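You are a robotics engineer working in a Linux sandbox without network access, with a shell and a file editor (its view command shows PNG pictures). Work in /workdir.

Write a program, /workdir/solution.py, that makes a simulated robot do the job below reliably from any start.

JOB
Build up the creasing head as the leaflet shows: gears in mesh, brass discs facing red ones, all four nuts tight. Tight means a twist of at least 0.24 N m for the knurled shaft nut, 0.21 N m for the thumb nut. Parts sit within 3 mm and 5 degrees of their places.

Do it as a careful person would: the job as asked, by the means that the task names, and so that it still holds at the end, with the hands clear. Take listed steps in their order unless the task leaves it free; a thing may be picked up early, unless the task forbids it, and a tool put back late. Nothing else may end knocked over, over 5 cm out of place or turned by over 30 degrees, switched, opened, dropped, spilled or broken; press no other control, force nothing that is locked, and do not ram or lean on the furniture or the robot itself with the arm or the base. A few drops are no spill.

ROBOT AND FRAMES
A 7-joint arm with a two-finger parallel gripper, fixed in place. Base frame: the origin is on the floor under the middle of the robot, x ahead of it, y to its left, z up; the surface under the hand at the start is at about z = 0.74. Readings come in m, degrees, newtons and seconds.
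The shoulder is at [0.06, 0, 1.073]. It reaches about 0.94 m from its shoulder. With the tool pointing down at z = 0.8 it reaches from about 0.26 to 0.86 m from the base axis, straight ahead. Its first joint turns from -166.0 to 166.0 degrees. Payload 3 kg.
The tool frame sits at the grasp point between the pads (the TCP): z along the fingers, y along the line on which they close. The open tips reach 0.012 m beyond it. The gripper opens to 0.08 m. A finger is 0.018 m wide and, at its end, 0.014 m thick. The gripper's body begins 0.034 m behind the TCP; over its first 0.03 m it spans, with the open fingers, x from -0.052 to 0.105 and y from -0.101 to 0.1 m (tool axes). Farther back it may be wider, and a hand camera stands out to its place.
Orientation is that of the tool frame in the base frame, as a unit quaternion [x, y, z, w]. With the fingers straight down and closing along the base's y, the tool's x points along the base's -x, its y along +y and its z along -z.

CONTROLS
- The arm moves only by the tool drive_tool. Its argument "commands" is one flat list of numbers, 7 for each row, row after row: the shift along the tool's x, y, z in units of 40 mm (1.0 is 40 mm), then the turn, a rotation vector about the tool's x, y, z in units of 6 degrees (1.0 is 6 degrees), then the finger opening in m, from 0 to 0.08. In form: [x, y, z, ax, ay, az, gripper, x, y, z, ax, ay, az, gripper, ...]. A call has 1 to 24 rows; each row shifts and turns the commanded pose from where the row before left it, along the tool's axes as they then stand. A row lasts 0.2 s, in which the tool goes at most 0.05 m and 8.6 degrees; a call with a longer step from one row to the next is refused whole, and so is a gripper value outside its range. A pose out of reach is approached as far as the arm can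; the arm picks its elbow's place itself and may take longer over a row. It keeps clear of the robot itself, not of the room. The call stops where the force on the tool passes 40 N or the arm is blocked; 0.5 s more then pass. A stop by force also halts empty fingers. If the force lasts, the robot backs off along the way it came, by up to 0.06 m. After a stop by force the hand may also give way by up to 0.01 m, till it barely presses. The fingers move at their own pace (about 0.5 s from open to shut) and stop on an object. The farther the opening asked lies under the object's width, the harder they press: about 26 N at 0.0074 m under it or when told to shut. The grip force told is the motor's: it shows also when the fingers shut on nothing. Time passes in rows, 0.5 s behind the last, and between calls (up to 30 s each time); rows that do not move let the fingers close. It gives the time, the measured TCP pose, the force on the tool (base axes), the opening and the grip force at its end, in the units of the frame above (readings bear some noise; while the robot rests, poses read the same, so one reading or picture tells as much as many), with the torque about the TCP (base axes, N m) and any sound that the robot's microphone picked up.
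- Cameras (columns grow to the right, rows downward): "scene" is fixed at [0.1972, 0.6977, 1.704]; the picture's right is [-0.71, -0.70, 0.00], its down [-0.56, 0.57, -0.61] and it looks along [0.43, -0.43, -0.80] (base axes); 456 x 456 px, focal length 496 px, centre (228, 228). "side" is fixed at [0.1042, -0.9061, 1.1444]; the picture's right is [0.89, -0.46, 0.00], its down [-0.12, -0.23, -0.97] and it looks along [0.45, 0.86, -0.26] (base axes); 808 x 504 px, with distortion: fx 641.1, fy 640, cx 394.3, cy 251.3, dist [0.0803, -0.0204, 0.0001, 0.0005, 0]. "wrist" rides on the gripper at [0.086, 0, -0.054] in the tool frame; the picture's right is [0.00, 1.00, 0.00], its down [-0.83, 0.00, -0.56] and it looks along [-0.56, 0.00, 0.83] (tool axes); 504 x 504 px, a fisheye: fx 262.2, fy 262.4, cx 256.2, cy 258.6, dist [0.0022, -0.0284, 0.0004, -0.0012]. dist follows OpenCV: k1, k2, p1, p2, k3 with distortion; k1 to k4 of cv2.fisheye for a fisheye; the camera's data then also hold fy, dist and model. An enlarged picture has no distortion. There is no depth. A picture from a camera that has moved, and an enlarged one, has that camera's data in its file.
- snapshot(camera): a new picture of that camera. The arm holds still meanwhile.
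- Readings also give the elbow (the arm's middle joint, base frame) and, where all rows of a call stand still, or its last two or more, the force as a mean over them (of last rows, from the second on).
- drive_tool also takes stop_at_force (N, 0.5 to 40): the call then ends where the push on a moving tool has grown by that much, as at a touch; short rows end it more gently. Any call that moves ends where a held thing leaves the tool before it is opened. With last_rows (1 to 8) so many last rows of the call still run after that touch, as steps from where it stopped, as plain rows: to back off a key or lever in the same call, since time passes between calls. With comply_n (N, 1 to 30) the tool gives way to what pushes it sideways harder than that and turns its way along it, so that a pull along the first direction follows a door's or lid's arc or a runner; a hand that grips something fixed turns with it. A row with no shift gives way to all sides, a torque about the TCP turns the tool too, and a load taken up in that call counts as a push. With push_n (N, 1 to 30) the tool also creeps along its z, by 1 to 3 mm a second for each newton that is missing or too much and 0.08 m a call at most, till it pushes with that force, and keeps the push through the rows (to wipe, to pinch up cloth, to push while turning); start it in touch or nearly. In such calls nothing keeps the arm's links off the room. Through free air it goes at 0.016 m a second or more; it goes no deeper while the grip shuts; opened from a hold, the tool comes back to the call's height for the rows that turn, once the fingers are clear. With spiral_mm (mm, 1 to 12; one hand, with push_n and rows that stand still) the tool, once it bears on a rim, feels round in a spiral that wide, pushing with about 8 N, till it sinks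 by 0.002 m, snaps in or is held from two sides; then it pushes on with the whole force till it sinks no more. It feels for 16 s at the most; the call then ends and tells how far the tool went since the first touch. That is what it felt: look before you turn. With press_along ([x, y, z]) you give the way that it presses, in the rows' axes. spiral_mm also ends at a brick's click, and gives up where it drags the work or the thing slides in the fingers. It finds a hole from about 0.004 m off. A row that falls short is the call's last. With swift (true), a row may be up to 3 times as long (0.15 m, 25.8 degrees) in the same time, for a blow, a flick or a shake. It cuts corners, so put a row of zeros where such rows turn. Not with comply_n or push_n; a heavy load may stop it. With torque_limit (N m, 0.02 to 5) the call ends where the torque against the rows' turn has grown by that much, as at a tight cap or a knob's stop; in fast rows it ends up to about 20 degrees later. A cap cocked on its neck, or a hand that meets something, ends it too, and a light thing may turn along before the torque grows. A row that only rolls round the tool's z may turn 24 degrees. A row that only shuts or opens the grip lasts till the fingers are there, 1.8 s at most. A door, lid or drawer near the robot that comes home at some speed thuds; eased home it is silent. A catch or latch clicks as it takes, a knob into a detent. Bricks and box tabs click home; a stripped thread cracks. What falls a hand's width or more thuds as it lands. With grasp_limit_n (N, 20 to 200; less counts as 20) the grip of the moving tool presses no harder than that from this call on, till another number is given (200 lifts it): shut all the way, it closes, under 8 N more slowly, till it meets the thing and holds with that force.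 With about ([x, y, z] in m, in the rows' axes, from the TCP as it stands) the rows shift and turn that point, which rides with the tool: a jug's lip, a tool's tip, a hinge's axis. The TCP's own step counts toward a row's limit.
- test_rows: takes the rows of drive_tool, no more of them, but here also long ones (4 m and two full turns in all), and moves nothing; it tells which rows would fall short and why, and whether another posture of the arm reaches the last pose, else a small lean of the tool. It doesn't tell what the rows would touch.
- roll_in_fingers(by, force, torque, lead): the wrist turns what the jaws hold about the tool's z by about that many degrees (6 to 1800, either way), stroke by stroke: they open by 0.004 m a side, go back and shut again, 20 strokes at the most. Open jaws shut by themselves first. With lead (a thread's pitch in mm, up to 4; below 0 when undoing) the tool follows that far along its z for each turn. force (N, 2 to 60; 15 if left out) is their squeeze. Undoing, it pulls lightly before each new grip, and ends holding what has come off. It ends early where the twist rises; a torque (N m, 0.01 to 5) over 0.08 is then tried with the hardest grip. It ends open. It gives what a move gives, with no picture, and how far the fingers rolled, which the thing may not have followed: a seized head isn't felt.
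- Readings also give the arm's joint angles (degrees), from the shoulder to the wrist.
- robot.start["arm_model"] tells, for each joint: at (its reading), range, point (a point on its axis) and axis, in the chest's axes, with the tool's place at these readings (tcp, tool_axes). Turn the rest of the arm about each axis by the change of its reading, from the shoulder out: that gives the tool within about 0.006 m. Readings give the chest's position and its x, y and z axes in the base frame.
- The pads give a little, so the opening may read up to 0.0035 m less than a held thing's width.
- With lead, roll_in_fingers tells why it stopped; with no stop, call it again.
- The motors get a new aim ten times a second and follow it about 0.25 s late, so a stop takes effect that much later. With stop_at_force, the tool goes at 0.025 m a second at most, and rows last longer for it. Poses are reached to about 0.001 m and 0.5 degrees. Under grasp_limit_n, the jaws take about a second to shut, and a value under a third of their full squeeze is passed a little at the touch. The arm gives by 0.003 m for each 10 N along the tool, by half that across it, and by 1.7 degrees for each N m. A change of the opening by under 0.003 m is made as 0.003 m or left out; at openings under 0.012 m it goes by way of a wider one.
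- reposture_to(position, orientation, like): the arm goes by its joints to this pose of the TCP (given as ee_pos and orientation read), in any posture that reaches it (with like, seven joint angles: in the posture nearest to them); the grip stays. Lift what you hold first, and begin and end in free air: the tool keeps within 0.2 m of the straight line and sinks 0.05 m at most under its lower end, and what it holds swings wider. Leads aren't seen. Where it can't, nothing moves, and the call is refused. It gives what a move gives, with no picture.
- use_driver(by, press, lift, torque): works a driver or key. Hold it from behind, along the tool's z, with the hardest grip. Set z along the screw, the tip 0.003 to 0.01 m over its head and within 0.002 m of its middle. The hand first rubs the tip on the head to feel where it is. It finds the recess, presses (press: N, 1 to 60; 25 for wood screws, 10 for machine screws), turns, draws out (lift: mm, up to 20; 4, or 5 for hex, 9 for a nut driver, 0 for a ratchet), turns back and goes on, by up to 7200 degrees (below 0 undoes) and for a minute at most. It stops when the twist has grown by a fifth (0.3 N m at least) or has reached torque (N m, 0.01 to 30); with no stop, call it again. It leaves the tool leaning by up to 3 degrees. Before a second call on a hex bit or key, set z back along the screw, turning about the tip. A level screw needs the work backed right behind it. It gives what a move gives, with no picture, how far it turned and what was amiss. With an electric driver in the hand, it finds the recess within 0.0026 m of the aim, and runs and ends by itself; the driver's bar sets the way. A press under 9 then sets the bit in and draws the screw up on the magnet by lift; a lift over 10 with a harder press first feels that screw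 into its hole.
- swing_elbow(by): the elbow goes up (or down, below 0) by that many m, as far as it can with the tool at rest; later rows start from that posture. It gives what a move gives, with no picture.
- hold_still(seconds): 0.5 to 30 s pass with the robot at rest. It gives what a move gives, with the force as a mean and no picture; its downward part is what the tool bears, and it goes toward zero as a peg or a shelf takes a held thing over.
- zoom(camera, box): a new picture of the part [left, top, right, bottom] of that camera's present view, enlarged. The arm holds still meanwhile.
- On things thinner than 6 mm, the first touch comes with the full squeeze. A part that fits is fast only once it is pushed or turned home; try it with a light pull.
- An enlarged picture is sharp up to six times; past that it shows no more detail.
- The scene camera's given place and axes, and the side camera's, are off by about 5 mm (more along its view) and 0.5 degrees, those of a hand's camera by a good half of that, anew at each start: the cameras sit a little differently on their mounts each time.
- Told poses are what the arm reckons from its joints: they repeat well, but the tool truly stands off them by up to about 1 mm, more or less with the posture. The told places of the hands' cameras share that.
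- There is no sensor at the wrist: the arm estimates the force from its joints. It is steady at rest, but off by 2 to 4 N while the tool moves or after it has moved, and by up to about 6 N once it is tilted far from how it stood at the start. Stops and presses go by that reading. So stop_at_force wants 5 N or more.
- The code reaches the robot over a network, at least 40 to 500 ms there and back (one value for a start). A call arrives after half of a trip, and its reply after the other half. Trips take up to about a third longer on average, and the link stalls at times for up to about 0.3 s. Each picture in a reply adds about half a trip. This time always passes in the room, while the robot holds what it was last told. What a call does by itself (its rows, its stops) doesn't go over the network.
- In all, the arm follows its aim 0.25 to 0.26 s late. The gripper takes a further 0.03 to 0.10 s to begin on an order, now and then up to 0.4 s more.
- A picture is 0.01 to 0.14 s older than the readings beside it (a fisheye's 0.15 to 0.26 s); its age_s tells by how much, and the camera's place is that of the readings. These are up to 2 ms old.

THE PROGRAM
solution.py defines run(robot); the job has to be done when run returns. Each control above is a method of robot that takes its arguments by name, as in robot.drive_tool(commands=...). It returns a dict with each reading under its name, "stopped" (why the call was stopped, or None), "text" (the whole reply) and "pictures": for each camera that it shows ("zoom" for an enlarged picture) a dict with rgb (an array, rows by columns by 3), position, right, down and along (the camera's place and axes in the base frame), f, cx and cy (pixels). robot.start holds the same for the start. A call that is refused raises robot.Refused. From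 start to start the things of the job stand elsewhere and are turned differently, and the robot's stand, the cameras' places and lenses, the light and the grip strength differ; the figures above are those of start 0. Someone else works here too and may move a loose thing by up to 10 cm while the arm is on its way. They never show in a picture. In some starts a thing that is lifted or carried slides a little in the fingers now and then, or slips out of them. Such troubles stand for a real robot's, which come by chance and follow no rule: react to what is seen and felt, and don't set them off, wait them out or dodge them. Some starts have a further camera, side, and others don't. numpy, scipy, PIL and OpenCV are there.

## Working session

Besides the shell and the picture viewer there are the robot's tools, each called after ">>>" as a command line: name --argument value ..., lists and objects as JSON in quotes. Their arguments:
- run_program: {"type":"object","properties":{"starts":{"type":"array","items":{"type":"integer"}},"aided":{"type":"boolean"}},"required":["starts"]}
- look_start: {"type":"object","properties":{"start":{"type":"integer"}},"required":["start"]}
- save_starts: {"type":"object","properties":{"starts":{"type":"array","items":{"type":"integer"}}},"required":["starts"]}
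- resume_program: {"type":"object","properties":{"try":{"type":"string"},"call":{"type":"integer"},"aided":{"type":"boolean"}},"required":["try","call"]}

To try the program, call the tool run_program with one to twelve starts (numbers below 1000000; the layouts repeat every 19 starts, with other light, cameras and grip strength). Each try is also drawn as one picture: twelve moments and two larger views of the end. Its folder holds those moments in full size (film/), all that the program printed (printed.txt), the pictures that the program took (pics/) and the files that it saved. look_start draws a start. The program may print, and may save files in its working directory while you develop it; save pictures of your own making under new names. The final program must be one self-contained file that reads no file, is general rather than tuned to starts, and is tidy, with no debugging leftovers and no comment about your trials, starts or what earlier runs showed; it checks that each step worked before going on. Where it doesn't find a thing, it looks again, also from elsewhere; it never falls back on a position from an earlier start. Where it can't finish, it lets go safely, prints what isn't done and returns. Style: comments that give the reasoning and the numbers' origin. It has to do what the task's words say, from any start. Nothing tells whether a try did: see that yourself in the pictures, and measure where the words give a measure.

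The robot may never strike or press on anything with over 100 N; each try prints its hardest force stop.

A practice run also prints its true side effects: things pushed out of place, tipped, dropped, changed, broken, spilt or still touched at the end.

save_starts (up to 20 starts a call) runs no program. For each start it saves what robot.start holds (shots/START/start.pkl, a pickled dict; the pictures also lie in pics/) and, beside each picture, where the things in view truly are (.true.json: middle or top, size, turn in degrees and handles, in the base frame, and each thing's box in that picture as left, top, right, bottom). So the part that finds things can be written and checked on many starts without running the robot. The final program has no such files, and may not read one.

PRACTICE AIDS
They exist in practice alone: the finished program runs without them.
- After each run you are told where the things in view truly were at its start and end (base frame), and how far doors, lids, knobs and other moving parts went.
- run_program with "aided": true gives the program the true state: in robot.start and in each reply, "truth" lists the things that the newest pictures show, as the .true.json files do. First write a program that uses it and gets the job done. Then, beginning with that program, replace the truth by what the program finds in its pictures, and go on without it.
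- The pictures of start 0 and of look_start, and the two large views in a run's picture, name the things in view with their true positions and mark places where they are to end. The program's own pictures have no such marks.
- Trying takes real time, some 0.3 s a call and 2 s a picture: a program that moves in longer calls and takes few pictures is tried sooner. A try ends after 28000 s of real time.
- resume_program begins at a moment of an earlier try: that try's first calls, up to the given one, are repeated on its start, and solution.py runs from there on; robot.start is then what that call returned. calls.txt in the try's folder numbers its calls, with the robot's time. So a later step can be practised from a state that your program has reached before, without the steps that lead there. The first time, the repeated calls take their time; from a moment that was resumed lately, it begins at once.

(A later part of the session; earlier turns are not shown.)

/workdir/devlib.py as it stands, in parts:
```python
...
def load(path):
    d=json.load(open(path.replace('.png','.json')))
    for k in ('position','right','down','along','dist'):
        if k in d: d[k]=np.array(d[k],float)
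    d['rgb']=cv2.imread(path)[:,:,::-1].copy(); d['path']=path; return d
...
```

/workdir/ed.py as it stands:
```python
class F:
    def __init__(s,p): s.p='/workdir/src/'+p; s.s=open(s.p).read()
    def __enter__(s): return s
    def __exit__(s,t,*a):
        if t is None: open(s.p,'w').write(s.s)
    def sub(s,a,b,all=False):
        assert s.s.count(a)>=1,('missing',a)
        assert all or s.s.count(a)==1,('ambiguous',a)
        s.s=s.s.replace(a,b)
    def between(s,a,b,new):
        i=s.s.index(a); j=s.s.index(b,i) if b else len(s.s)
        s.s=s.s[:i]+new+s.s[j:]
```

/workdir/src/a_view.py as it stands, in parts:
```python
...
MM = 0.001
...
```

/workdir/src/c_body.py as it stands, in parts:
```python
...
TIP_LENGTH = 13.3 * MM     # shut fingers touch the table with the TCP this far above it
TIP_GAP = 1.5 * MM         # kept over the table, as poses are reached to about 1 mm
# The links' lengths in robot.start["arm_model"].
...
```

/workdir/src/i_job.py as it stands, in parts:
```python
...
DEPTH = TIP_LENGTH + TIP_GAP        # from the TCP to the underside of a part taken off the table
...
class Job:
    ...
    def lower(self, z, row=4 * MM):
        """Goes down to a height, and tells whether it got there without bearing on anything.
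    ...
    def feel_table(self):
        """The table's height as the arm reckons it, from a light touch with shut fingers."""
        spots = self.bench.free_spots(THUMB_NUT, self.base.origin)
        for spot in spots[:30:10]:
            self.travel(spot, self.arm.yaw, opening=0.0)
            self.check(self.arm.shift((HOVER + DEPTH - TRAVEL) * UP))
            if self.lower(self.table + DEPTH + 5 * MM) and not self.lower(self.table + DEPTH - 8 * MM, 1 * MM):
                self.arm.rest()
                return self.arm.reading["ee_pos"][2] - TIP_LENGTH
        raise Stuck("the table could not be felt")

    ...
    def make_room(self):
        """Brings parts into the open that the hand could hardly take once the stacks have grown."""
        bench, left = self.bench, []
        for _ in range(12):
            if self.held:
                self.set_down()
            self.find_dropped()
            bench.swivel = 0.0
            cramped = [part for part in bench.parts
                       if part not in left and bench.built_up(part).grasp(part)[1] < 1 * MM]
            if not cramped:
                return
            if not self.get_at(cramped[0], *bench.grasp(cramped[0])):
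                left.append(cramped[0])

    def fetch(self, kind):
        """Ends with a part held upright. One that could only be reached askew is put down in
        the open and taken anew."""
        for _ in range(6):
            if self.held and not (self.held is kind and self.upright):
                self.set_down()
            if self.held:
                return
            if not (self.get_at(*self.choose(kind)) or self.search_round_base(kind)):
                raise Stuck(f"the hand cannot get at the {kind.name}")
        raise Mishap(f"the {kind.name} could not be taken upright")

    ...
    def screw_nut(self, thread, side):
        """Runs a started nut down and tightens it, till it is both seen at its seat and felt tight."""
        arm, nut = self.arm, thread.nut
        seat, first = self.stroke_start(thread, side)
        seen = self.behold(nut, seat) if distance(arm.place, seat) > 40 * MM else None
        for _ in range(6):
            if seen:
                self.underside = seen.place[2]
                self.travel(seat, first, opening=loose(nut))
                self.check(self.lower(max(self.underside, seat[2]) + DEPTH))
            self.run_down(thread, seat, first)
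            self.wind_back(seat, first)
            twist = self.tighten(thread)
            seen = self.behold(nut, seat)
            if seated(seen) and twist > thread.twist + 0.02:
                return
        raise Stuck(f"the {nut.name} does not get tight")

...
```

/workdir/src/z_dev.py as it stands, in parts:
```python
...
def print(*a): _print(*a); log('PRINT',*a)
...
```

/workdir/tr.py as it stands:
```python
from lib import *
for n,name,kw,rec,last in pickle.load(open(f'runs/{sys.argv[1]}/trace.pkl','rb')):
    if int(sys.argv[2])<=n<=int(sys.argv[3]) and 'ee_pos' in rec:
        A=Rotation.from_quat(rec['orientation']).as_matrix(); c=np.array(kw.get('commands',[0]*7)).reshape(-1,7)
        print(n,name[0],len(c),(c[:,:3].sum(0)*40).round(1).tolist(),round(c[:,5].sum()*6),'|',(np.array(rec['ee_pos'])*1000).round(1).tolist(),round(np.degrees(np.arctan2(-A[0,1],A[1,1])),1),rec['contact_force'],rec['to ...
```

```bash
cd /workdir; python3 tr.py 044_start141 690 696; python3 tr.py 044_start135 246 265;  grep -E "^(24[7-9]|25[0-9]|26[0-4]) " runs/044_start135/trace.txt | sed -E 's/.*\] (\[[-0-9., ]{30,}\]) (None|stopped.*|the.*) (\{.*)/\1 \2 \3/' | cut -c1-260; python3 - <<'E'
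import pickle,glob
for f in sorted(glob.glob('runs/0[34]*/trace.pkl')):
    T=pickle.load(open(f,'rb'))
    for i,(n,name,kw,rec,last) in enumerate(T):
        st=rec.get('stopped')
        if st and 'passed its limit at' in st and 'stop_at_force' not in kw: print(f[5:-10],n,len(kw.get('commands',[]))//7,kw.get('commands',[0])[-1],rec['ee_pos'],rec['gripper_width'],T[i-1][3].get('gripper_width'),st[40:70])
E
```

```text
690 d 6 [0.0, 0.0, 180.2] 0 | [516.2, -116.0, 798.8] 90.3 [0.3, -0.1, 2.1] 0.01 0.0434 
692 d 1 [0.5, 0.1, 0.5] 0 | [516.1, -116.4, 798.2] 89.8 [0.6, 0.5, 1.5] -0.01 0.0434 
693 d 12 [0.0, 0.0, 45.0] 0 | [515.5, -116.6, 753.1] 89.8 [1.0, -0.6, 1.6] 0.0 0.0434 
694 d 1 [0.0, 0.0, 0.0] 0 | [515.1, -116.3, 752.3] 90.0 [1.1, -0.1, 1.0] 0.04 0.0343 in row 1: the force on the tool 
695 d 1 [0.0, 0.0, 0.0] 0 | [515.2, -116.3, 752.2] 90.0 [1.3, -0.1, 0.9] 0.05 0.0434 
696 d 6 [1.0, -0.3, -226.6] 0 | [515.4, -117.1, 979.4] 90.0 [1.1, 0.3, 0.9] 0.01 0.0434 
246 d 9 [-8.4, 0.0, 10.0] 0 | [512.9, -520.6, 756.5] 127.6 [-0.9, 0.0, 4.8] 0.0 0.0269 
247 d 1 [0.0, 0.0, 0.0] 0 | [512.8, -520.5, 756.5] 127.6 [-0.3, -0.5, 0.7] -0.05 0.0381 
248 d 6 [143.7, 0.0, -171.2] 0 | [512.6, -521.4, 979.2] 127.5 [-1.5, 0.8, 1.9] 0.02 0.0381 
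249 d 1 [26.3, 0.0, -31.4] 0 | [513.2, -520.9, 1019.2] 127.5 [-1.4, 1.2, 0.2] -0.12 0.0381 
250 r 1 [0, 0, 0] 0 | [513.0, -521.3, 1019.8] 127.5 [-2.9, 0.2, 1.7] -0.07 0.0381 
251 d 7 [-11.6, -0.7, 38.7] 35 | [513.0, -520.5, 1018.1] 125.4 [-0.2, 0.7, 0.2] -0.08 0.0442 
252 d 1 [0.0, 0.0, 0.0] 0 | [513.0, -520.5, 1018.1] 125.4 [-0.2, 0.7, 0.1] -0.09 0.08 
254 d 1 [3.8, 0.0, -4.9] 0 | [512.8, -520.4, 1019.2] 125.4 [0.1, 0.2, 0.8] -0.06 0.08 
255 r 1 [0, 0, 0] 0 | [512.2, -519.6, 1020.5] 125.3 [-1.5, 0.5, 0.3] -0.11 0.08 
256 d 5 [-173.9, 18.8, -82.5] 0 | [388.1, -377.1, 977.6] 125.3 [0.8, 0.6, 0.4] -0.2 0.08 
257 d 7 [0.1, 0.3, 0.0] 33 | [387.9, -378.0, 978.5] 90.2 [-2.0, 0.6, -0.3] -0.03 0.08 
258 d 5 [146.5, -127.0, 0.0] 0 | [515.4, -523.7, 978.4] 90.2 [-0.6, 1.7, 0.2] -0.07 0.0442 
259 d 6 [0.0, 0.0, 180.2] 0 | [515.7, -523.8, 799.1] 90.2 [-1.7, 0.2, 0.8] -0.14 0.0442 
261 d 1 [-1.0, 0.4, 0.5] 0 | [514.7, -523.2, 797.9] 90.2 [-1.5, -1.3, 0.1] -0.04 0.0442 
262 d 12 [0.0, 0.0, 45.0] 0 | [515.2, -523.4, 753.0] 90.2 [-1.5, -0.3, 2.7] 0.04 0.0442 
263 d 1 [0.0, 0.0, 0.0] 0 | [515.7, -523.0, 753.2] 90.2 [-1.0, 0.3, 0.9] -0.27 0.0358 in row 1: the force on the tool 
264 d 1 [0.0, 0.0, 0.0] 0 | [515.7, -522.9, 753.2] 90.2 [-1.0, 0.2, -0.1] -0.31 0.0438 
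265 d 6 [-0.0, 0.6, -225.6] 0 | [514.5, -522.4, 978.0] 90.2 [-0.8, 0.1, -1.1] 0.17 0.0438 
247 [890] drive_tool {'commands': 1} 545.7 [0.5128, -0.5205, 0.7565] [0.843, -0.415, 0.306, 0.15] [-0.3, -0.5, 0.7] [-0.24, -0.09, -0.05] 0.0381 0.1 [-64.1, 52.1, 11.0, 91.9, -132.9, 4.8, -56.2] None {'mean force': [-0.31, -0.53, 0.82]}
248 [893] drive_tool {'commands': 6} 548.3 [0.5126, -0.5214, 0.9792] [0.843, -0.416, 0.306, 0.15] [-1.5, 0.8, 1.9] [-0.32, -0.15, 0.02] 0.0381 0.0 [-18.5, 40.8, -49.5, 89.5, -117.7, -31.0, -43.3] None {}
249 [894] drive_tool {'commands': 1} 549.4 [0.5132, -0.5209, 1.0192] [0.843, -0.416, 0.305, 0.151] [-1.4, 1.2, 0.2] [-0.53, -0.28, -0.12] 0.0381 0.0 [-21.4, 37.3, -44.4, 83.5, -133.4, -33.0, -29.7] None {}
250 [896] reposture_to {'position': [0.5132, -0.5209, 1.0192], 'like': [-47.030075240142565, 33.827996038913966, 0.028326688354940455, 82.40416898069783, -188.36053200509366, -24.186024898380406, 11.97916010169251], 'orientation': [0.843, -0.416, 0.305, 0.151]
251 [898] drive_tool {'commands': 7} 552.7 [0.513, -0.5205, 1.0181] [0.841, -0.434, 0.288, 0.148] [-0.2, 0.7, 0.2] [-0.2, -0.21, -0.08] 0.0442 0.0 [-33.8, 35.2, -22.1, 76.7, -164.5, -32.8, -3.5] None {'out of reach, approached as far as the arm can': 'row 1 (r
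252 [899] drive_tool {'commands': 1} 554.1 [0.513, -0.5205, 1.0181] [0.841, -0.434, 0.287, 0.149] [-0.2, 0.7, 0.1] [-0.2, -0.2, -0.09] 0.08 0.1 [-33.8, 35.2, -22.1, 76.8, -164.5, -32.8, -3.5] None {'mean force': [-0.14, 0.72, 0.13]}
253 [902] snapshot {'camera': 'wrist'}
254 [904] drive_tool {'commands': 1} 557.1 [0.5128, -0.5204, 1.0192] [0.841, -0.434, 0.287, 0.149] [0.1, 0.2, 0.8] [-0.34, -0.21, -0.06] 0.08 0.1 [-33.8, 35.2, -22.2, 76.6, -164.5, -32.9, -3.5] None {'out of reach, approached as far as the arm can': 'row 1 (ro
255 [905] reposture_to {'position': [0.5128, -0.5204, 1.0192], 'like': [-46.429601458440025, 33.86747941453717, 0.030737157821250943, 76.49110387509218, -189.50019122898863, -32.530604609963895, 14.498274608506538], 'orientation': [0.841, -0.434, 0.287, 0.149]
256 [906] drive_tool {'commands': 5} 560.5 [0.3881, -0.3771, 0.9776] [0.84, -0.434, 0.288, 0.15] [0.8, 0.6, 0.4] [-0.27, -0.08, -0.2] 0.08 0.1 [19.1, 6.9, -73.2, 129.6, -154.8, -11.3, -20.2] None {}
257 [911] drive_tool {'commands': 7} 565.9 [0.3879, -0.378, 0.9785] [0.708, -0.706, 0.001, -0.001] [-2.0, 0.6, -0.3] [-0.15, -0.27, -0.03] 0.08 0.1 [98.3, 1.2, -147.4, 134.6, 0.9, 46.3, -140.0] None {}
258 [912] drive_tool {'commands': 5} 567.9 [0.5154, -0.5237, 0.9784] [0.708, -0.706, -0.001, -0.001] [-0.6, 1.7, 0.2] [-0.39, -0.27, -0.07] 0.0442 0.1 [99.0, -37.6, -139.0, 88.0, -26.2, 64.4, -124.5] None {}
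259 [915] drive_tool {'commands': 6} 570.0 [0.5157, -0.5238, 0.7991] [0.708, -0.706, 0.001, -0.001] [-1.7, 0.2, 0.8] [-0.19, -0.11, -0.14] 0.0442 0.2 [101.2, -54.3, -143.5, 89.1, -39.0, 49.8, -118.1] None {}
260 [918] snapshot {'camera': 'wrist'}
261 [922] drive_tool {'commands': 1} 572.9 [0.5147, -0.5232, 0.7979] [0.708, -0.706, 0.001, -0.001] [-1.5, -1.3, 0.1] [0.14, -0.19, -0.04] 0.0442 0.0 [101.0, -54.2, -143.5, 89.5, -39.1, 49.6, -117.9] None {}
262 [926] drive_tool {'commands': 12, 'stop_at_force': 7} 576.2 [0.5152, -0.5234, 0.753] [0.708, -0.706, 0.001, -0.001] [-1.5, -0.3, 2.7] [-0.19, 0.08, 0.04] 0.0442 0.1 [101.0, -60.4, -143.2, 86.7, -44.3, 48.1, -115.8] None {}
263 [928] drive_tool {'commands': 1} 577.4 [0.5157, -0.523, 0.7532] [0.708, -0.706, -0.001, 0.001] [-1.0, 0.3, 0.9] [-0.39, -0.14, -0.27] 0.0358 0.1 [101.1, -60.4, -143.2, 86.6, -44.3, 48.4, -115.8] stopped in row 1: the force on the tool passed its limit at 4
264 [929] drive_tool {'commands': 1} 578.8 [0.5157, -0.5229, 0.7532] [0.708, -0.706, -0.001, 0.001] [-1.0, 0.2, -0.1] [-0.2, -0.17, -0.31] 0.0438 0.0 [101.1, -60.4, -143.2, 86.6, -44.3, 48.4, -115.7] None {'mean force': [-1.02, 0.4, 0.03], 'stops so far': '1, 
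030_start116 236 5 0.044 [0.735, -0.5358, 0.8211] 0.0439 0.0439 passed its limit at 40 N (the 
030_start116 242 5 0.044 [0.7393, -0.5281, 0.8528] 0.0439 0.0439 passed its limit at 40 N (the 
030_start116 254 5 0.044 [0.7387, -0.5314, 0.8438] 0.0439 0.0439 passed its limit at 40 N (the 
030_start116 260 5 0.044 [0.7377, -0.5323, 0.8427] 0.0439 0.0439 passed its limit at 40 N (the 
030_start116 266 5 0.044 [0.7397, -0.5283, 0.8548] 0.0439 0.0439 passed its limit at 40 N (the 
030_start116 284 5 0.044 [0.7379, -0.53, 0.8292] 0.0439 0.0439 passed its limit at 40 N (the 
038_start115 179 1 0.038 [0.4897, 0.3503, 0.7519] 0.0376 0.0277 passed its limit at 40 N (the 
044_start135 263 1 0.0 [0.5157, -0.523, 0.7532] 0.0358 0.0442 passed its limit at 40 N (the 
044_start141 694 1 0.0 [0.5151, -0.1163, 0.7523] 0.0343 0.0434 passed its limit at 40 N (the 
```

```bash
cd /workdir; python3 - <<'E'
from ed import F
with F('c_body.py') as f:
    f.sub("TIP_GAP = 1.5 * MM         # kept over the table, as poses are reached to about 1 mm","TIP_GAP = 2.5 * MM         # kept over the table: poses are reached to 1 mm, and told to 1 mm more")
with F('i_job.py') as f:
    f.sub('''            if self.lower(self.table + DEPTH + 5 * MM) and not self.lower(self.table + DEPTH - 8 * MM, 1 * MM):
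''','''            touch = self.table + TIP_LENGTH
            if self.lower(touch + 6.5 * MM) and not self.lower(touch - 6.5 * MM, 1 * MM):
''')
    f.sub('''        """Runs a started nut down and tightens it, till it is both seen at its seat and felt tight."""
''','''        """Runs a started nut down and tightens it, till it is both seen at its seat and felt tight.
        Each round turns it by 90 degrees at least, so twelve of them make up for a stop 3 mm too soon."""
''')
    f.sub('''        for _ in range(6):
            if seen:
''','''        for _ in range(12):
            if seen:
''')
E
grep -n "TIP_GAP\|DEPTH" src/[a-i]_*.py | cut -c1-170; cat src/a_view.py src/b_edges.py; sed -n 1,56p src/g_shapes.py; cat src/h_base.py
```

```text
src/c_body.py:27:TIP_GAP = 2.5 * MM         # kept over the table: poses are reached to 1 mm, and told to 1 mm more
src/e_bench.py:47:        height = -z[2] * TIP_LENGTH + np.hypot(*z[:2]) * 9 * MM + TIP_GAP + self.lift
src/e_bench.py:53:    return kind.height - TIP_GAP - (8.6 * MM if kind is BRASS else 6 * MM)
src/e_bench.py:263:        touches = [Grasp(yaw, tilt, opening, part.height - TIP_GAP, aside)
src/i_job.py:6:DEPTH = TIP_LENGTH + TIP_GAP        # from the TCP to the underside of a part taken off the table
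src/i_job.py:91:        ring, points = np.array([[-radius, radius, -radius, radius, -DEPTH, DEPTH, radius]]), self.bench.obstacles()
src/i_job.py:185:            self.check(self.arm.shift((HOVER + DEPTH - TRAVEL) * UP))
src/i_job.py:279:        return locate(view, kind, arm.place + DEPTH * arm.axes[:, 2], arm.axes * [-1, 1, -1], shifts, turns)
src/i_job.py:540:        return np.array([-ahead - kind.height / 2 * np.sin(np.radians(tilted)), 0, DEPTH - higher]), turned
src/i_job.py:670:        self.check(arm.move(np.array([*seat[:2], max(self.underside, seat[2]) + DEPTH]), first, 0.0))
src/i_job.py:717:                self.check(self.lower(max(self.underside, seat[2]) + DEPTH))
"""Builds up the creasing head.

The hand camera finds the base and the loose parts, and is calibrated on the base's edges. Each part
is located again from close by, taken with a grasp that has been checked against a model of arm and
table, measured in the fingers, and put on in the leaflet's order:

    two gears, two blue spacers, a red and a brass disc, two yellow spacers, a red and a brass disc,
    two green spacers, a red and a brass disc, two shaft nuts, the bridge bar, two thumb nuts.

The red discs go on the shaft by the red label, the brass ones on that by the yellow label. A step
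counts as done once the part is seen at its seat; a nut also has to be felt tight.
Lengths are in metres and angles in degrees, unless said otherwise.
"""
import time
from contextlib import suppress
from copy import copy
from dataclasses import dataclass, replace
from itertools import islice, product, takewhile

import cv2
import numpy as np
from scipy.ndimage import gaussian_filter1d
from scipy.optimize import least_squares
from scipy.spatial.transform import Rotation

MM = 0.001
UP = np.array([0.0, 0.0, 1.0])


def distance(a, b):
    return np.linalg.norm(a - b)


def unit(v):
    return v / np.maximum(np.linalg.norm(v, axis=-1, keepdims=True), 1e-12)


def cross(a, b):
    """Many times quicker than numpy's for one pair of vectors."""
    return np.array([a[1] * b[2] - a[2] * b[1], a[2] * b[0] - a[0] * b[2], a[0] * b[1] - a[1] * b[0]])


def turn(axis, degrees):
    return Rotation.from_euler(axis, degrees, degrees=True).as_matrix()


def wrap(degrees, period=360.0):
    return (degrees + period / 2) % period - period / 2


class View:
    """A picture with its camera. `mount` corrects the told pose: a shift and a
    rotation vector, both in the camera's own axes."""

    def __init__(self, picture, mount=None):
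        self.rgb = np.asarray(picture["rgb"], np.float32)
        self.focal = np.array([picture["f"], picture.get("fy", picture["f"])], float)
        # Pixel k spans k..k+1 in the told figures, but OpenCV puts its middle at k.
        self.centre = np.array([picture["cx"], picture["cy"]], float) - 0.5
        self.model = picture.get("model")
        self.dist = np.asarray(picture.get("dist", np.zeros(5)), float)
        told = np.array([picture["right"], picture["down"], picture["along"]], float)
        self.told_axes = Rotation.from_matrix(told).as_matrix()
        self.told_eye = np.array(picture["position"], float)
        self.set_mount(np.zeros(6) if mount is None else mount)

    def set_mount(self, mount):
        self.eye = self.told_eye + mount[:3] @ self.told_axes
        self.axes = Rotation.from_rotvec(mount[3:]).as_matrix() @ self.told_axes

    def project(self, points):
        """Pixels of points in the base frame; far outside for what the lens can't see."""
        q = (np.asarray(points, float) - self.eye) @ self.axes.T
        k = self.dist
        if self.model == "fisheye":
            off = np.maximum(np.hypot(q[..., 0], q[..., 1]), 1e-9)
            angle = np.arctan2(off, q[..., 2])
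            a2 = angle ** 2
            gain = angle * (1 + a2 * (k[0] + a2 * (k[1] + a2 * (k[2] + a2 * k[3])))) / off
            seen = angle < 1.08
        else:
            gain = 1 / np.maximum(q[..., 2], 1e-6)
            r2 = np.minimum((q[..., 0] ** 2 + q[..., 1] ** 2) * gain ** 2, 9.0)
            seen = r2 < (2.0 if self.model else 9.0)
            gain = gain * (1 + r2 * (k[0] + r2 * k[1]))
        return np.where(seen[..., None], q[..., :2] * gain[..., None] * self.focal + self.centre, -1e4)

    def holds(self, pixels, margin=1.0):
        size = np.array(self.rgb.shape[1::-1]) - 1
        return np.all((pixels >= margin) & (pixels <= size - margin), axis=-1)

    def sample(self, pixels):
        grid = np.asarray(pixels, np.float32)
        grid = grid[None] if grid.ndim == 2 else grid
        colours = cv2.remap(self.rgb, grid, None, cv2.INTER_LINEAR, borderMode=cv2.BORDER_REPLICATE)
        return colours.reshape(np.shape(pixels)[:-1] + (3,))

    def colours(self, points):
        """The colours at points in the base frame, and which of them are in the picture."""
        pixels = self.project(points)
        return self.sample(pixels), self.holds(pixels)


def tint(rgb):
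    """Log red/green, log blue/green and log brightness: light and colour cast only shift these."""
    log = np.log(np.maximum(rgb, 0) + 6.0)
    return np.stack([log[..., 0] - log[..., 1], log[..., 2] - log[..., 1], log.mean(-1)], -1)


# ---------------------------------------------------------------- fitting outlines
# An outline is a list of (points, tangents, outward, key): sample points on an edge, the
# edge's direction, the way out of the body, and the RGB direction in which the colour
# should change on the way out (None: any change counts).

BRIGHTER = np.ones(3) / np.sqrt(3)
LESS_RED = np.array([-0.9, 0.3, 0.3])


def segment(start, end, outward, key=None, count=8):
    start, end = np.asarray(start, float), np.asarray(end, float)
    points = start + np.linspace(0.12, 0.88, count)[:, None] * (end - start)
    return points, np.tile(unit(end - start), (count, 1)), np.tile(outward, (count, 1)), key


def arc(middle, radius, angles, key=None, axes=np.eye(3)):
    """Part of a circle round the z of `axes`; a negative radius is the rim of a hole."""
    cos, sin = np.cos(angles)[:, None], np.sin(angles)[:, None]
    radial = cos * axes[:, 0] + sin * axes[:, 1]
    return middle + abs(radius) * radial, cos * axes[:, 1] - sin * axes[:, 0], np.sign(radius) * radial, key


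def flanks(foot, radius, low, high, eye, key=None, count=12):
    """The two lines where an upright cylinder ends as seen from `eye`."""
    towards = (eye - foot) * [1, 1, 0]
    sine = min(radius / np.linalg.norm(towards), 0.95)
    towards = unit(towards)
    lines = []
    for side in (-1, 1):
        out = sine * towards + side * np.sqrt(1 - sine ** 2) * np.cross(UP, towards)
        lines.append(segment(foot + radius * out + low * UP, foot + radius * out + high * UP, out, key, count))
    return lines


def in_picture(view, outline):
    """Each sample's pixel, the outward normal there, and its colour key."""
    points, tangents, outward = (np.concatenate([edge[k] for edge in outline]) for k in range(3))
    keys = np.concatenate([np.broadcast_to(np.zeros(3) if edge[3] is None else edge[3], edge[0].shape)
                           for edge in outline])
    pixels = view.project(points)
    along = unit(view.project(points + 1e-4 * tangents) - pixels)
    normals = np.stack([along[:, 1], -along[:, 0]], 1)
    normals *= np.sign(np.sum(normals * (view.project(points + 1e-4 * outward) - pixels), 1))[:, None]
    return pixels, normals, keys


def edge_profiles(view, pixels, normals, keys, reach):
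    """How sharply the colour changes at each offset (px) along each normal."""
    offsets = np.arange(-np.ceil(reach) - 1, np.ceil(reach) + 1.25, 0.5)
    line = pixels[:, None] + offsets[:, None] * normals[:, None]
    across = np.stack([-normals[:, 1], normals[:, 0]], 1)[:, None]
    rgb = sum(view.sample(line + shift * across) for shift in (-1, 0, 1)) / 3
    slope = gaussian_filter1d(rgb, 2.0, axis=1, order=1, mode="nearest")
    keyed = np.einsum("nok,nk->no", slope, keys)
    return offsets, np.where(keys.any(1)[:, None], np.maximum(keyed, 0), np.linalg.norm(slope, axis=2))


def find_edges(view, outline, reach):
    """The pixels of the picture's edges nearest the outline, their normals and weights."""
    pixels, normals, keys = in_picture(view, outline)
    offsets, strength = edge_profiles(view, pixels, normals, keys, reach)
    inner = strength[:, 1:-1]
    peaks = (inner > strength[:, :-2]) & (inner >= strength[:, 2:])
    best = np.argmax(inner * peaks * np.exp(-(offsets[1:-1] / reach) ** 2), 1)
    row = np.arange(len(best))
    left, top, right = (strength[row, best + k] for k in range(3))
    offset = offsets[best + 1] + 0.25 * (left - right) / np.minimum(left - 2 * top + right, -1e-6)
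    # The grain makes slopes of about 0.5 grey levels a step; from 3 on an edge counts fully.
    weight = np.clip((top - 0.5) / 2.5, 0, 1) * peaks[row, best] * view.holds(pixels, 3)
    return pixels + np.clip(offset, -reach, reach)[:, None] * normals, normals, weight


def edge_scores(view, points, normals, blur):
    """For each row of points, how well the picture has edges there that run the right way.
    Faint edges count nearly as much as strong ones."""
    blur = max(blur, 1.0)
    smooth, pixels = cv2.GaussianBlur(view.rgb, (0, 0), blur), np.float32(view.project(points))
    dx, dy = (cv2.remap(cv2.Sobel(smooth, -1, *order, scale=blur / 8), pixels, None, cv2.INTER_LINEAR)
              for order in ((1, 0), (0, 1)))
    x, y = np.float32(normals.T[..., None])
    across, along = np.linalg.norm(dx * x + dy * y, axis=-1), np.linalg.norm(dy * x - dx * y, axis=-1)
    return np.mean((across - along) / (across + along + 8), 1)


def fit_outlines(model, guess, spread, reaches):
    """Moves the parameters till the outlines of model(parameters), a list of (view, outline),
    lie on the pictures' edges. `spread` is how far each may be expected off its guess.
    Gives the parameters and, for each view, which samples found their edge."""
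    guess, spread = np.asarray(guess, float), np.asarray(spread, float)
    scaled = np.zeros(len(guess))

    def misses(values):
        return np.concatenate([
            np.sum((view.project(np.concatenate([edge[0] for edge in outline])) - target) * normals, 1)
            for (view, outline), (target, normals, _) in zip(model(guess + spread * values), found)])

    for reach in reaches:
        found = [find_edges(view, outline, reach) for view, outline in model(guess + spread * scaled)]
        trust = np.concatenate([weight for _, _, weight in found])
        miss = misses(scaled)
        slopes = np.stack([(misses(scaled + 1e-3 * row) - miss) / 1e-3 for row in np.eye(len(guess))], 1)
        slopes[trust == 0] = 0
        step = np.zeros(len(guess))
        for _ in range(8):
            # Edges of other things are outliers: their weight falls off with the miss.
            weight = trust / (1 + ((miss + slopes @ step) / (0.3 * reach)) ** 2) ** 2
            normal = (slopes.T * weight) @ slopes + np.eye(len(guess))
            step = np.linalg.solve(normal, -(slopes.T * weight) @ miss - scaled)
        scaled += step
    hits = (np.abs(misses(scaled)) < 0.6 * reaches[-1]) & (trust > 0.2)
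    return guess + spread * scaled, np.split(hits, np.cumsum([len(f[2]) for f in found])[:-1])


# ---------------------------------------------------------------- the parts' outlines
# In a part's own frame: z up from the middle of its underside, x along the bar or a gear's tooth.
def turned_outline(profile, eye, count=40):
    """What shows of a turned part. The profile lists (radius, height) from the underside's
    rim round the outside to the bore; an edge shows where a face next to it does, unless a
    higher rim covers it."""
    corners = np.array(profile) * MM
    sides = np.diff(np.vstack([corners[0] * [0, 1], corners, corners[-1] * [1, 0]]), axis=0)
    normals = unit(sides[:, ::-1] * [1, -1])
    angles = (np.arange(count) + 0.5) * 2 * np.pi / count
    radial = np.stack([np.cos(angles), np.sin(angles), 0 * angles], 1)
    outline = []
    for k, (radius, z) in enumerate(corners):
        rays = unit(eye - radius * radial - z * UP)
        shows = (normals[k:k + 2] @ [np.sum(rays * radial, 1), rays[:, 2]]).max(0) > 0.1
        for rim, level in corners[k + 1:-2]:
            if eye[2] > level:
                shows &= np.hypot(*(radius * radial + rays * (level - z) / rays[:, 2:]).T[:2]) > rim + 0.1 * MM
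        outline.append(arc(z * UP, radius, angles[shows]))
        if k and normals[k, 0] > 0.95 and sides[k, 1] > 5.5 * MM:
            outline += flanks(np.zeros(3), radius, z - sides[k, 1], z, eye, count=int(sides[k, 1] / (3 * MM)) + 1)
    return outline


def outline_of(kind, eye):
    """A part's edges as seen from `eye`."""
    round_about = np.linspace(0, 2 * np.pi, 20, endpoint=False)
    top = kind.height * UP
    if kind is BAR:
        outline = [arc(top + [x, 0, 0], radius, round_about) for x, radius in BAR_HOLES]
        for side in (-1, 1):
            x, y = np.array([BAR_HALF, 0, 0]), np.array([0, BAR.radius, 0])
            outline += [segment(top + side * y - x, top + side * y + x, side * unit(y), count=30),
                        segment(top + side * x - y, top + side * x + y, side * unit(x), count=5)]
        return outline
    outline = turned_outline(kind.profile, eye)
    if kind is GEAR:
        outline = outline[-2:] + [arc(top, GEAR_GROOVE, round_about)]
        for tooth in turn("z", np.arange(0, 360, TOOTH)[:, None]):
            for side in (-1, 1):
                root, tip = (tooth @ [radius, side * half, GEAR.height] for radius, half in TOOTH_FLANK)
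                outline.append(segment(root, tip, side * tooth[:, 1], count=2))
    return outline


@dataclass
class Sighting:
    """A part's pose as fitted, its shift (m) and its turns about x, y and z (degrees) from the
    expected one, and the share of its outline that was found."""
    place: np.ndarray
    axes: np.ndarray
    shift: np.ndarray
    turns: np.ndarray
    share: float


# ---------------------------------------------------------------- finding the base
def patches(mask, grid):
    """The middles of the mask's patches that are about as large as a label."""
    _, _, stats, middles = cv2.connectedComponentsWithStats(np.uint8(mask))
    step = grid[1, 0, 0] - grid[0, 0, 0]
    return [grid[0, 0] + step * np.array([middle[1], middle[0], 0])
            for area, middle in zip(stats[1:, 4] * step ** 2, middles[1:]) if 1e-4 <= area <= 9e-4]


def spot_base(view, table):
    """Looks for a red and a yellow label side by side at the edge of a green plate.
    Gives the share of the plate that shows green and the base, or None."""
    grid = floor_grid(np.arange(-0.3, 1.1, 0.002), np.arange(-1.0, 1.0, 0.002), table + PLATE_TOP)
    rgb, seen = view.colours(grid)
    red, blue, _ = np.moveaxis(tint(rgb), -1, 0)
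    yellows = patches(seen & (blue < -0.55) & (red > 0.1) & (red < 0.5), grid)
    plate = np.meshgrid(np.linspace(-0.025, 0.04, 8), np.linspace(-0.1, 0.1, 25))
    most, best = 0.35, None
    for first in patches(seen & (red > 0.5), grid):
        for second in yellows:
            span = second - first
            if abs(np.linalg.norm(span) - 2 * SHAFT_Y) < 10 * MM:
                labels = Frame((first + second) / 2, np.degrees(np.arctan2(-span[0], span[1])))
                base = Base(labels.at(-LABEL_X.mean(), 0, -PLATE_TOP), labels.yaw)
                rgb, shown = view.colours(base.at(*plate, PLATE_TOP))
                share = np.mean(shown & (tint(rgb)[..., 0] < -0.12) & (tint(rgb)[..., 1] < -0.05))
                if share > most:
                    most, best = share, base
    return most, best


def base_outline(base, eye):
    """The edges of the bare base: labels, plate, washers and uprights."""
    x, y, _ = base.axes.T
    round_about = np.linspace(0, 2 * np.pi, 20, endpoint=False)
    outline = []
    for side in (-1, 1):
        label = base.at(LABEL_X[:, None], side * LABEL_Y, PLATE_TOP)
        for k, out in enumerate((-1, 1)):
            outline += [segment(*label[k], out * x, LESS_RED, 12), segment(*label[:, k], out * side * y, LESS_RED, 6)]
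        ends = np.array([-1, 1])
        outline += [segment(*base.at(side * PLATE_HALF[0], ends * PLATE_HALF[1], PLATE_RIM), side * x, -LESS_RED, 20),
                    segment(*base.at(ends * PLATE_HALF[0], side * PLATE_HALF[1], PLATE_RIM), side * y, -LESS_RED, 10)]
        shaft, post = base.at(0, side * SHAFT_Y, 0), base.at(0, side * POST_Y, 0)
        outline += flanks(post, POST_RADIUS, PLATE_TOP + 10 * MM, POST_TOP, eye, BRIGHTER, 16)
        outline += flanks(shaft, SHAFT_RADIUS, PLATE_TOP, STACK_TOP - 4 * MM, eye, None, 10)
        outline += [arc(shaft + WASHER_RIM * UP, WASHER_RADIUS, round_about, -BRIGHTER),
                    arc(shaft + SHAFT_TOP * UP, SHAFT_TIP, round_about),
                    arc(post + STUD_TOP * UP, STUD_TIP, round_about),
                    arc(post + POST_TOP * UP, POST_RADIUS, round_about)]
    return outline


def calibrate(views, base, mount, height_known):
    """Fits the base's place and the hand camera's mount to pictures taken with the hand turned
    various ways. Gives both, and the share of the base's edges that were found."""
    def model(values):
        for view in views:
            view.set_mount(values[:6])
        return [(view, base_outline(Base(values[6:9], values[9]), view.eye)) for view in views]

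    spread = [3 * MM] * 3 + [0.005] * 3 + [5 * MM, 5 * MM, 0.01 * MM if height_known else 2 * MM, 1.0]
    values, hits = fit_outlines(model, [*mount, *base.origin, base.yaw], spread, [10, 8, 6, 4, 3, 2, 2])
    return Base(values[6:9], values[9]), values[:6], np.concatenate(hits).mean()
```

```bash
cd /workdir; ls; ls src; wc -l src/*.py; cat mk.sh
```

```text
__pycache__
cal.pkl
devlib.py
ed.py
feas.txt
fits.py
hook_flip.txt
lib.py
lib0.py
mk.sh
mont.py
nuts.py
old
parts.pkl
pics
runs
shots
slips.py
solution.py
src
src_bak1
src_bak2
start0
summ.py
surv
t_base.py
t_blk.py
t_body.py
t_cal.py
t_col.py
t_det.py
t_drag.py
t_fal.py
t_feas.py
t_feas2.py
t_fing.py
t_fit.py
t_flip.py
t_ins.py
t_leaf.py
t_leaf2.py
t_leaf3.py
t_plot.py
t_post.py
t_probe.py
t_prof.py
t_rep.py
t_spot.py
t_sw.py
t_x.py
t_y.py
tools.py
tr.py
tw.pkl
tw.py
tw2.py
v
vfal.py
vraw.py
a_view.py
b_edges.py
c_body.py
d_things.py
dev.py
e_bench.py
f_arm.py
g_shapes.py
h_base.py
i_job.py
z_dev.py
   107 src/a_view.py
   113 src/b_edges.py
    86 src/c_body.py
   279 src/d_things.py
    28 src/dev.py
   284 src/e_bench.py
   162 src/f_arm.py
   137 src/g_shapes.py
    66 src/h_base.py
   778 src/i_job.py
   126 src/z_dev.py
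  2166 total
#!/bin/bash
# usage: mk.sh 'extra python lines'
cd /workdir; cat src/[a-i]_*.py src/dev.py src/z_dev.py > solution.py; echo "$1" >> solution.py; python3 -m py_compile solution.py && echo ok
```

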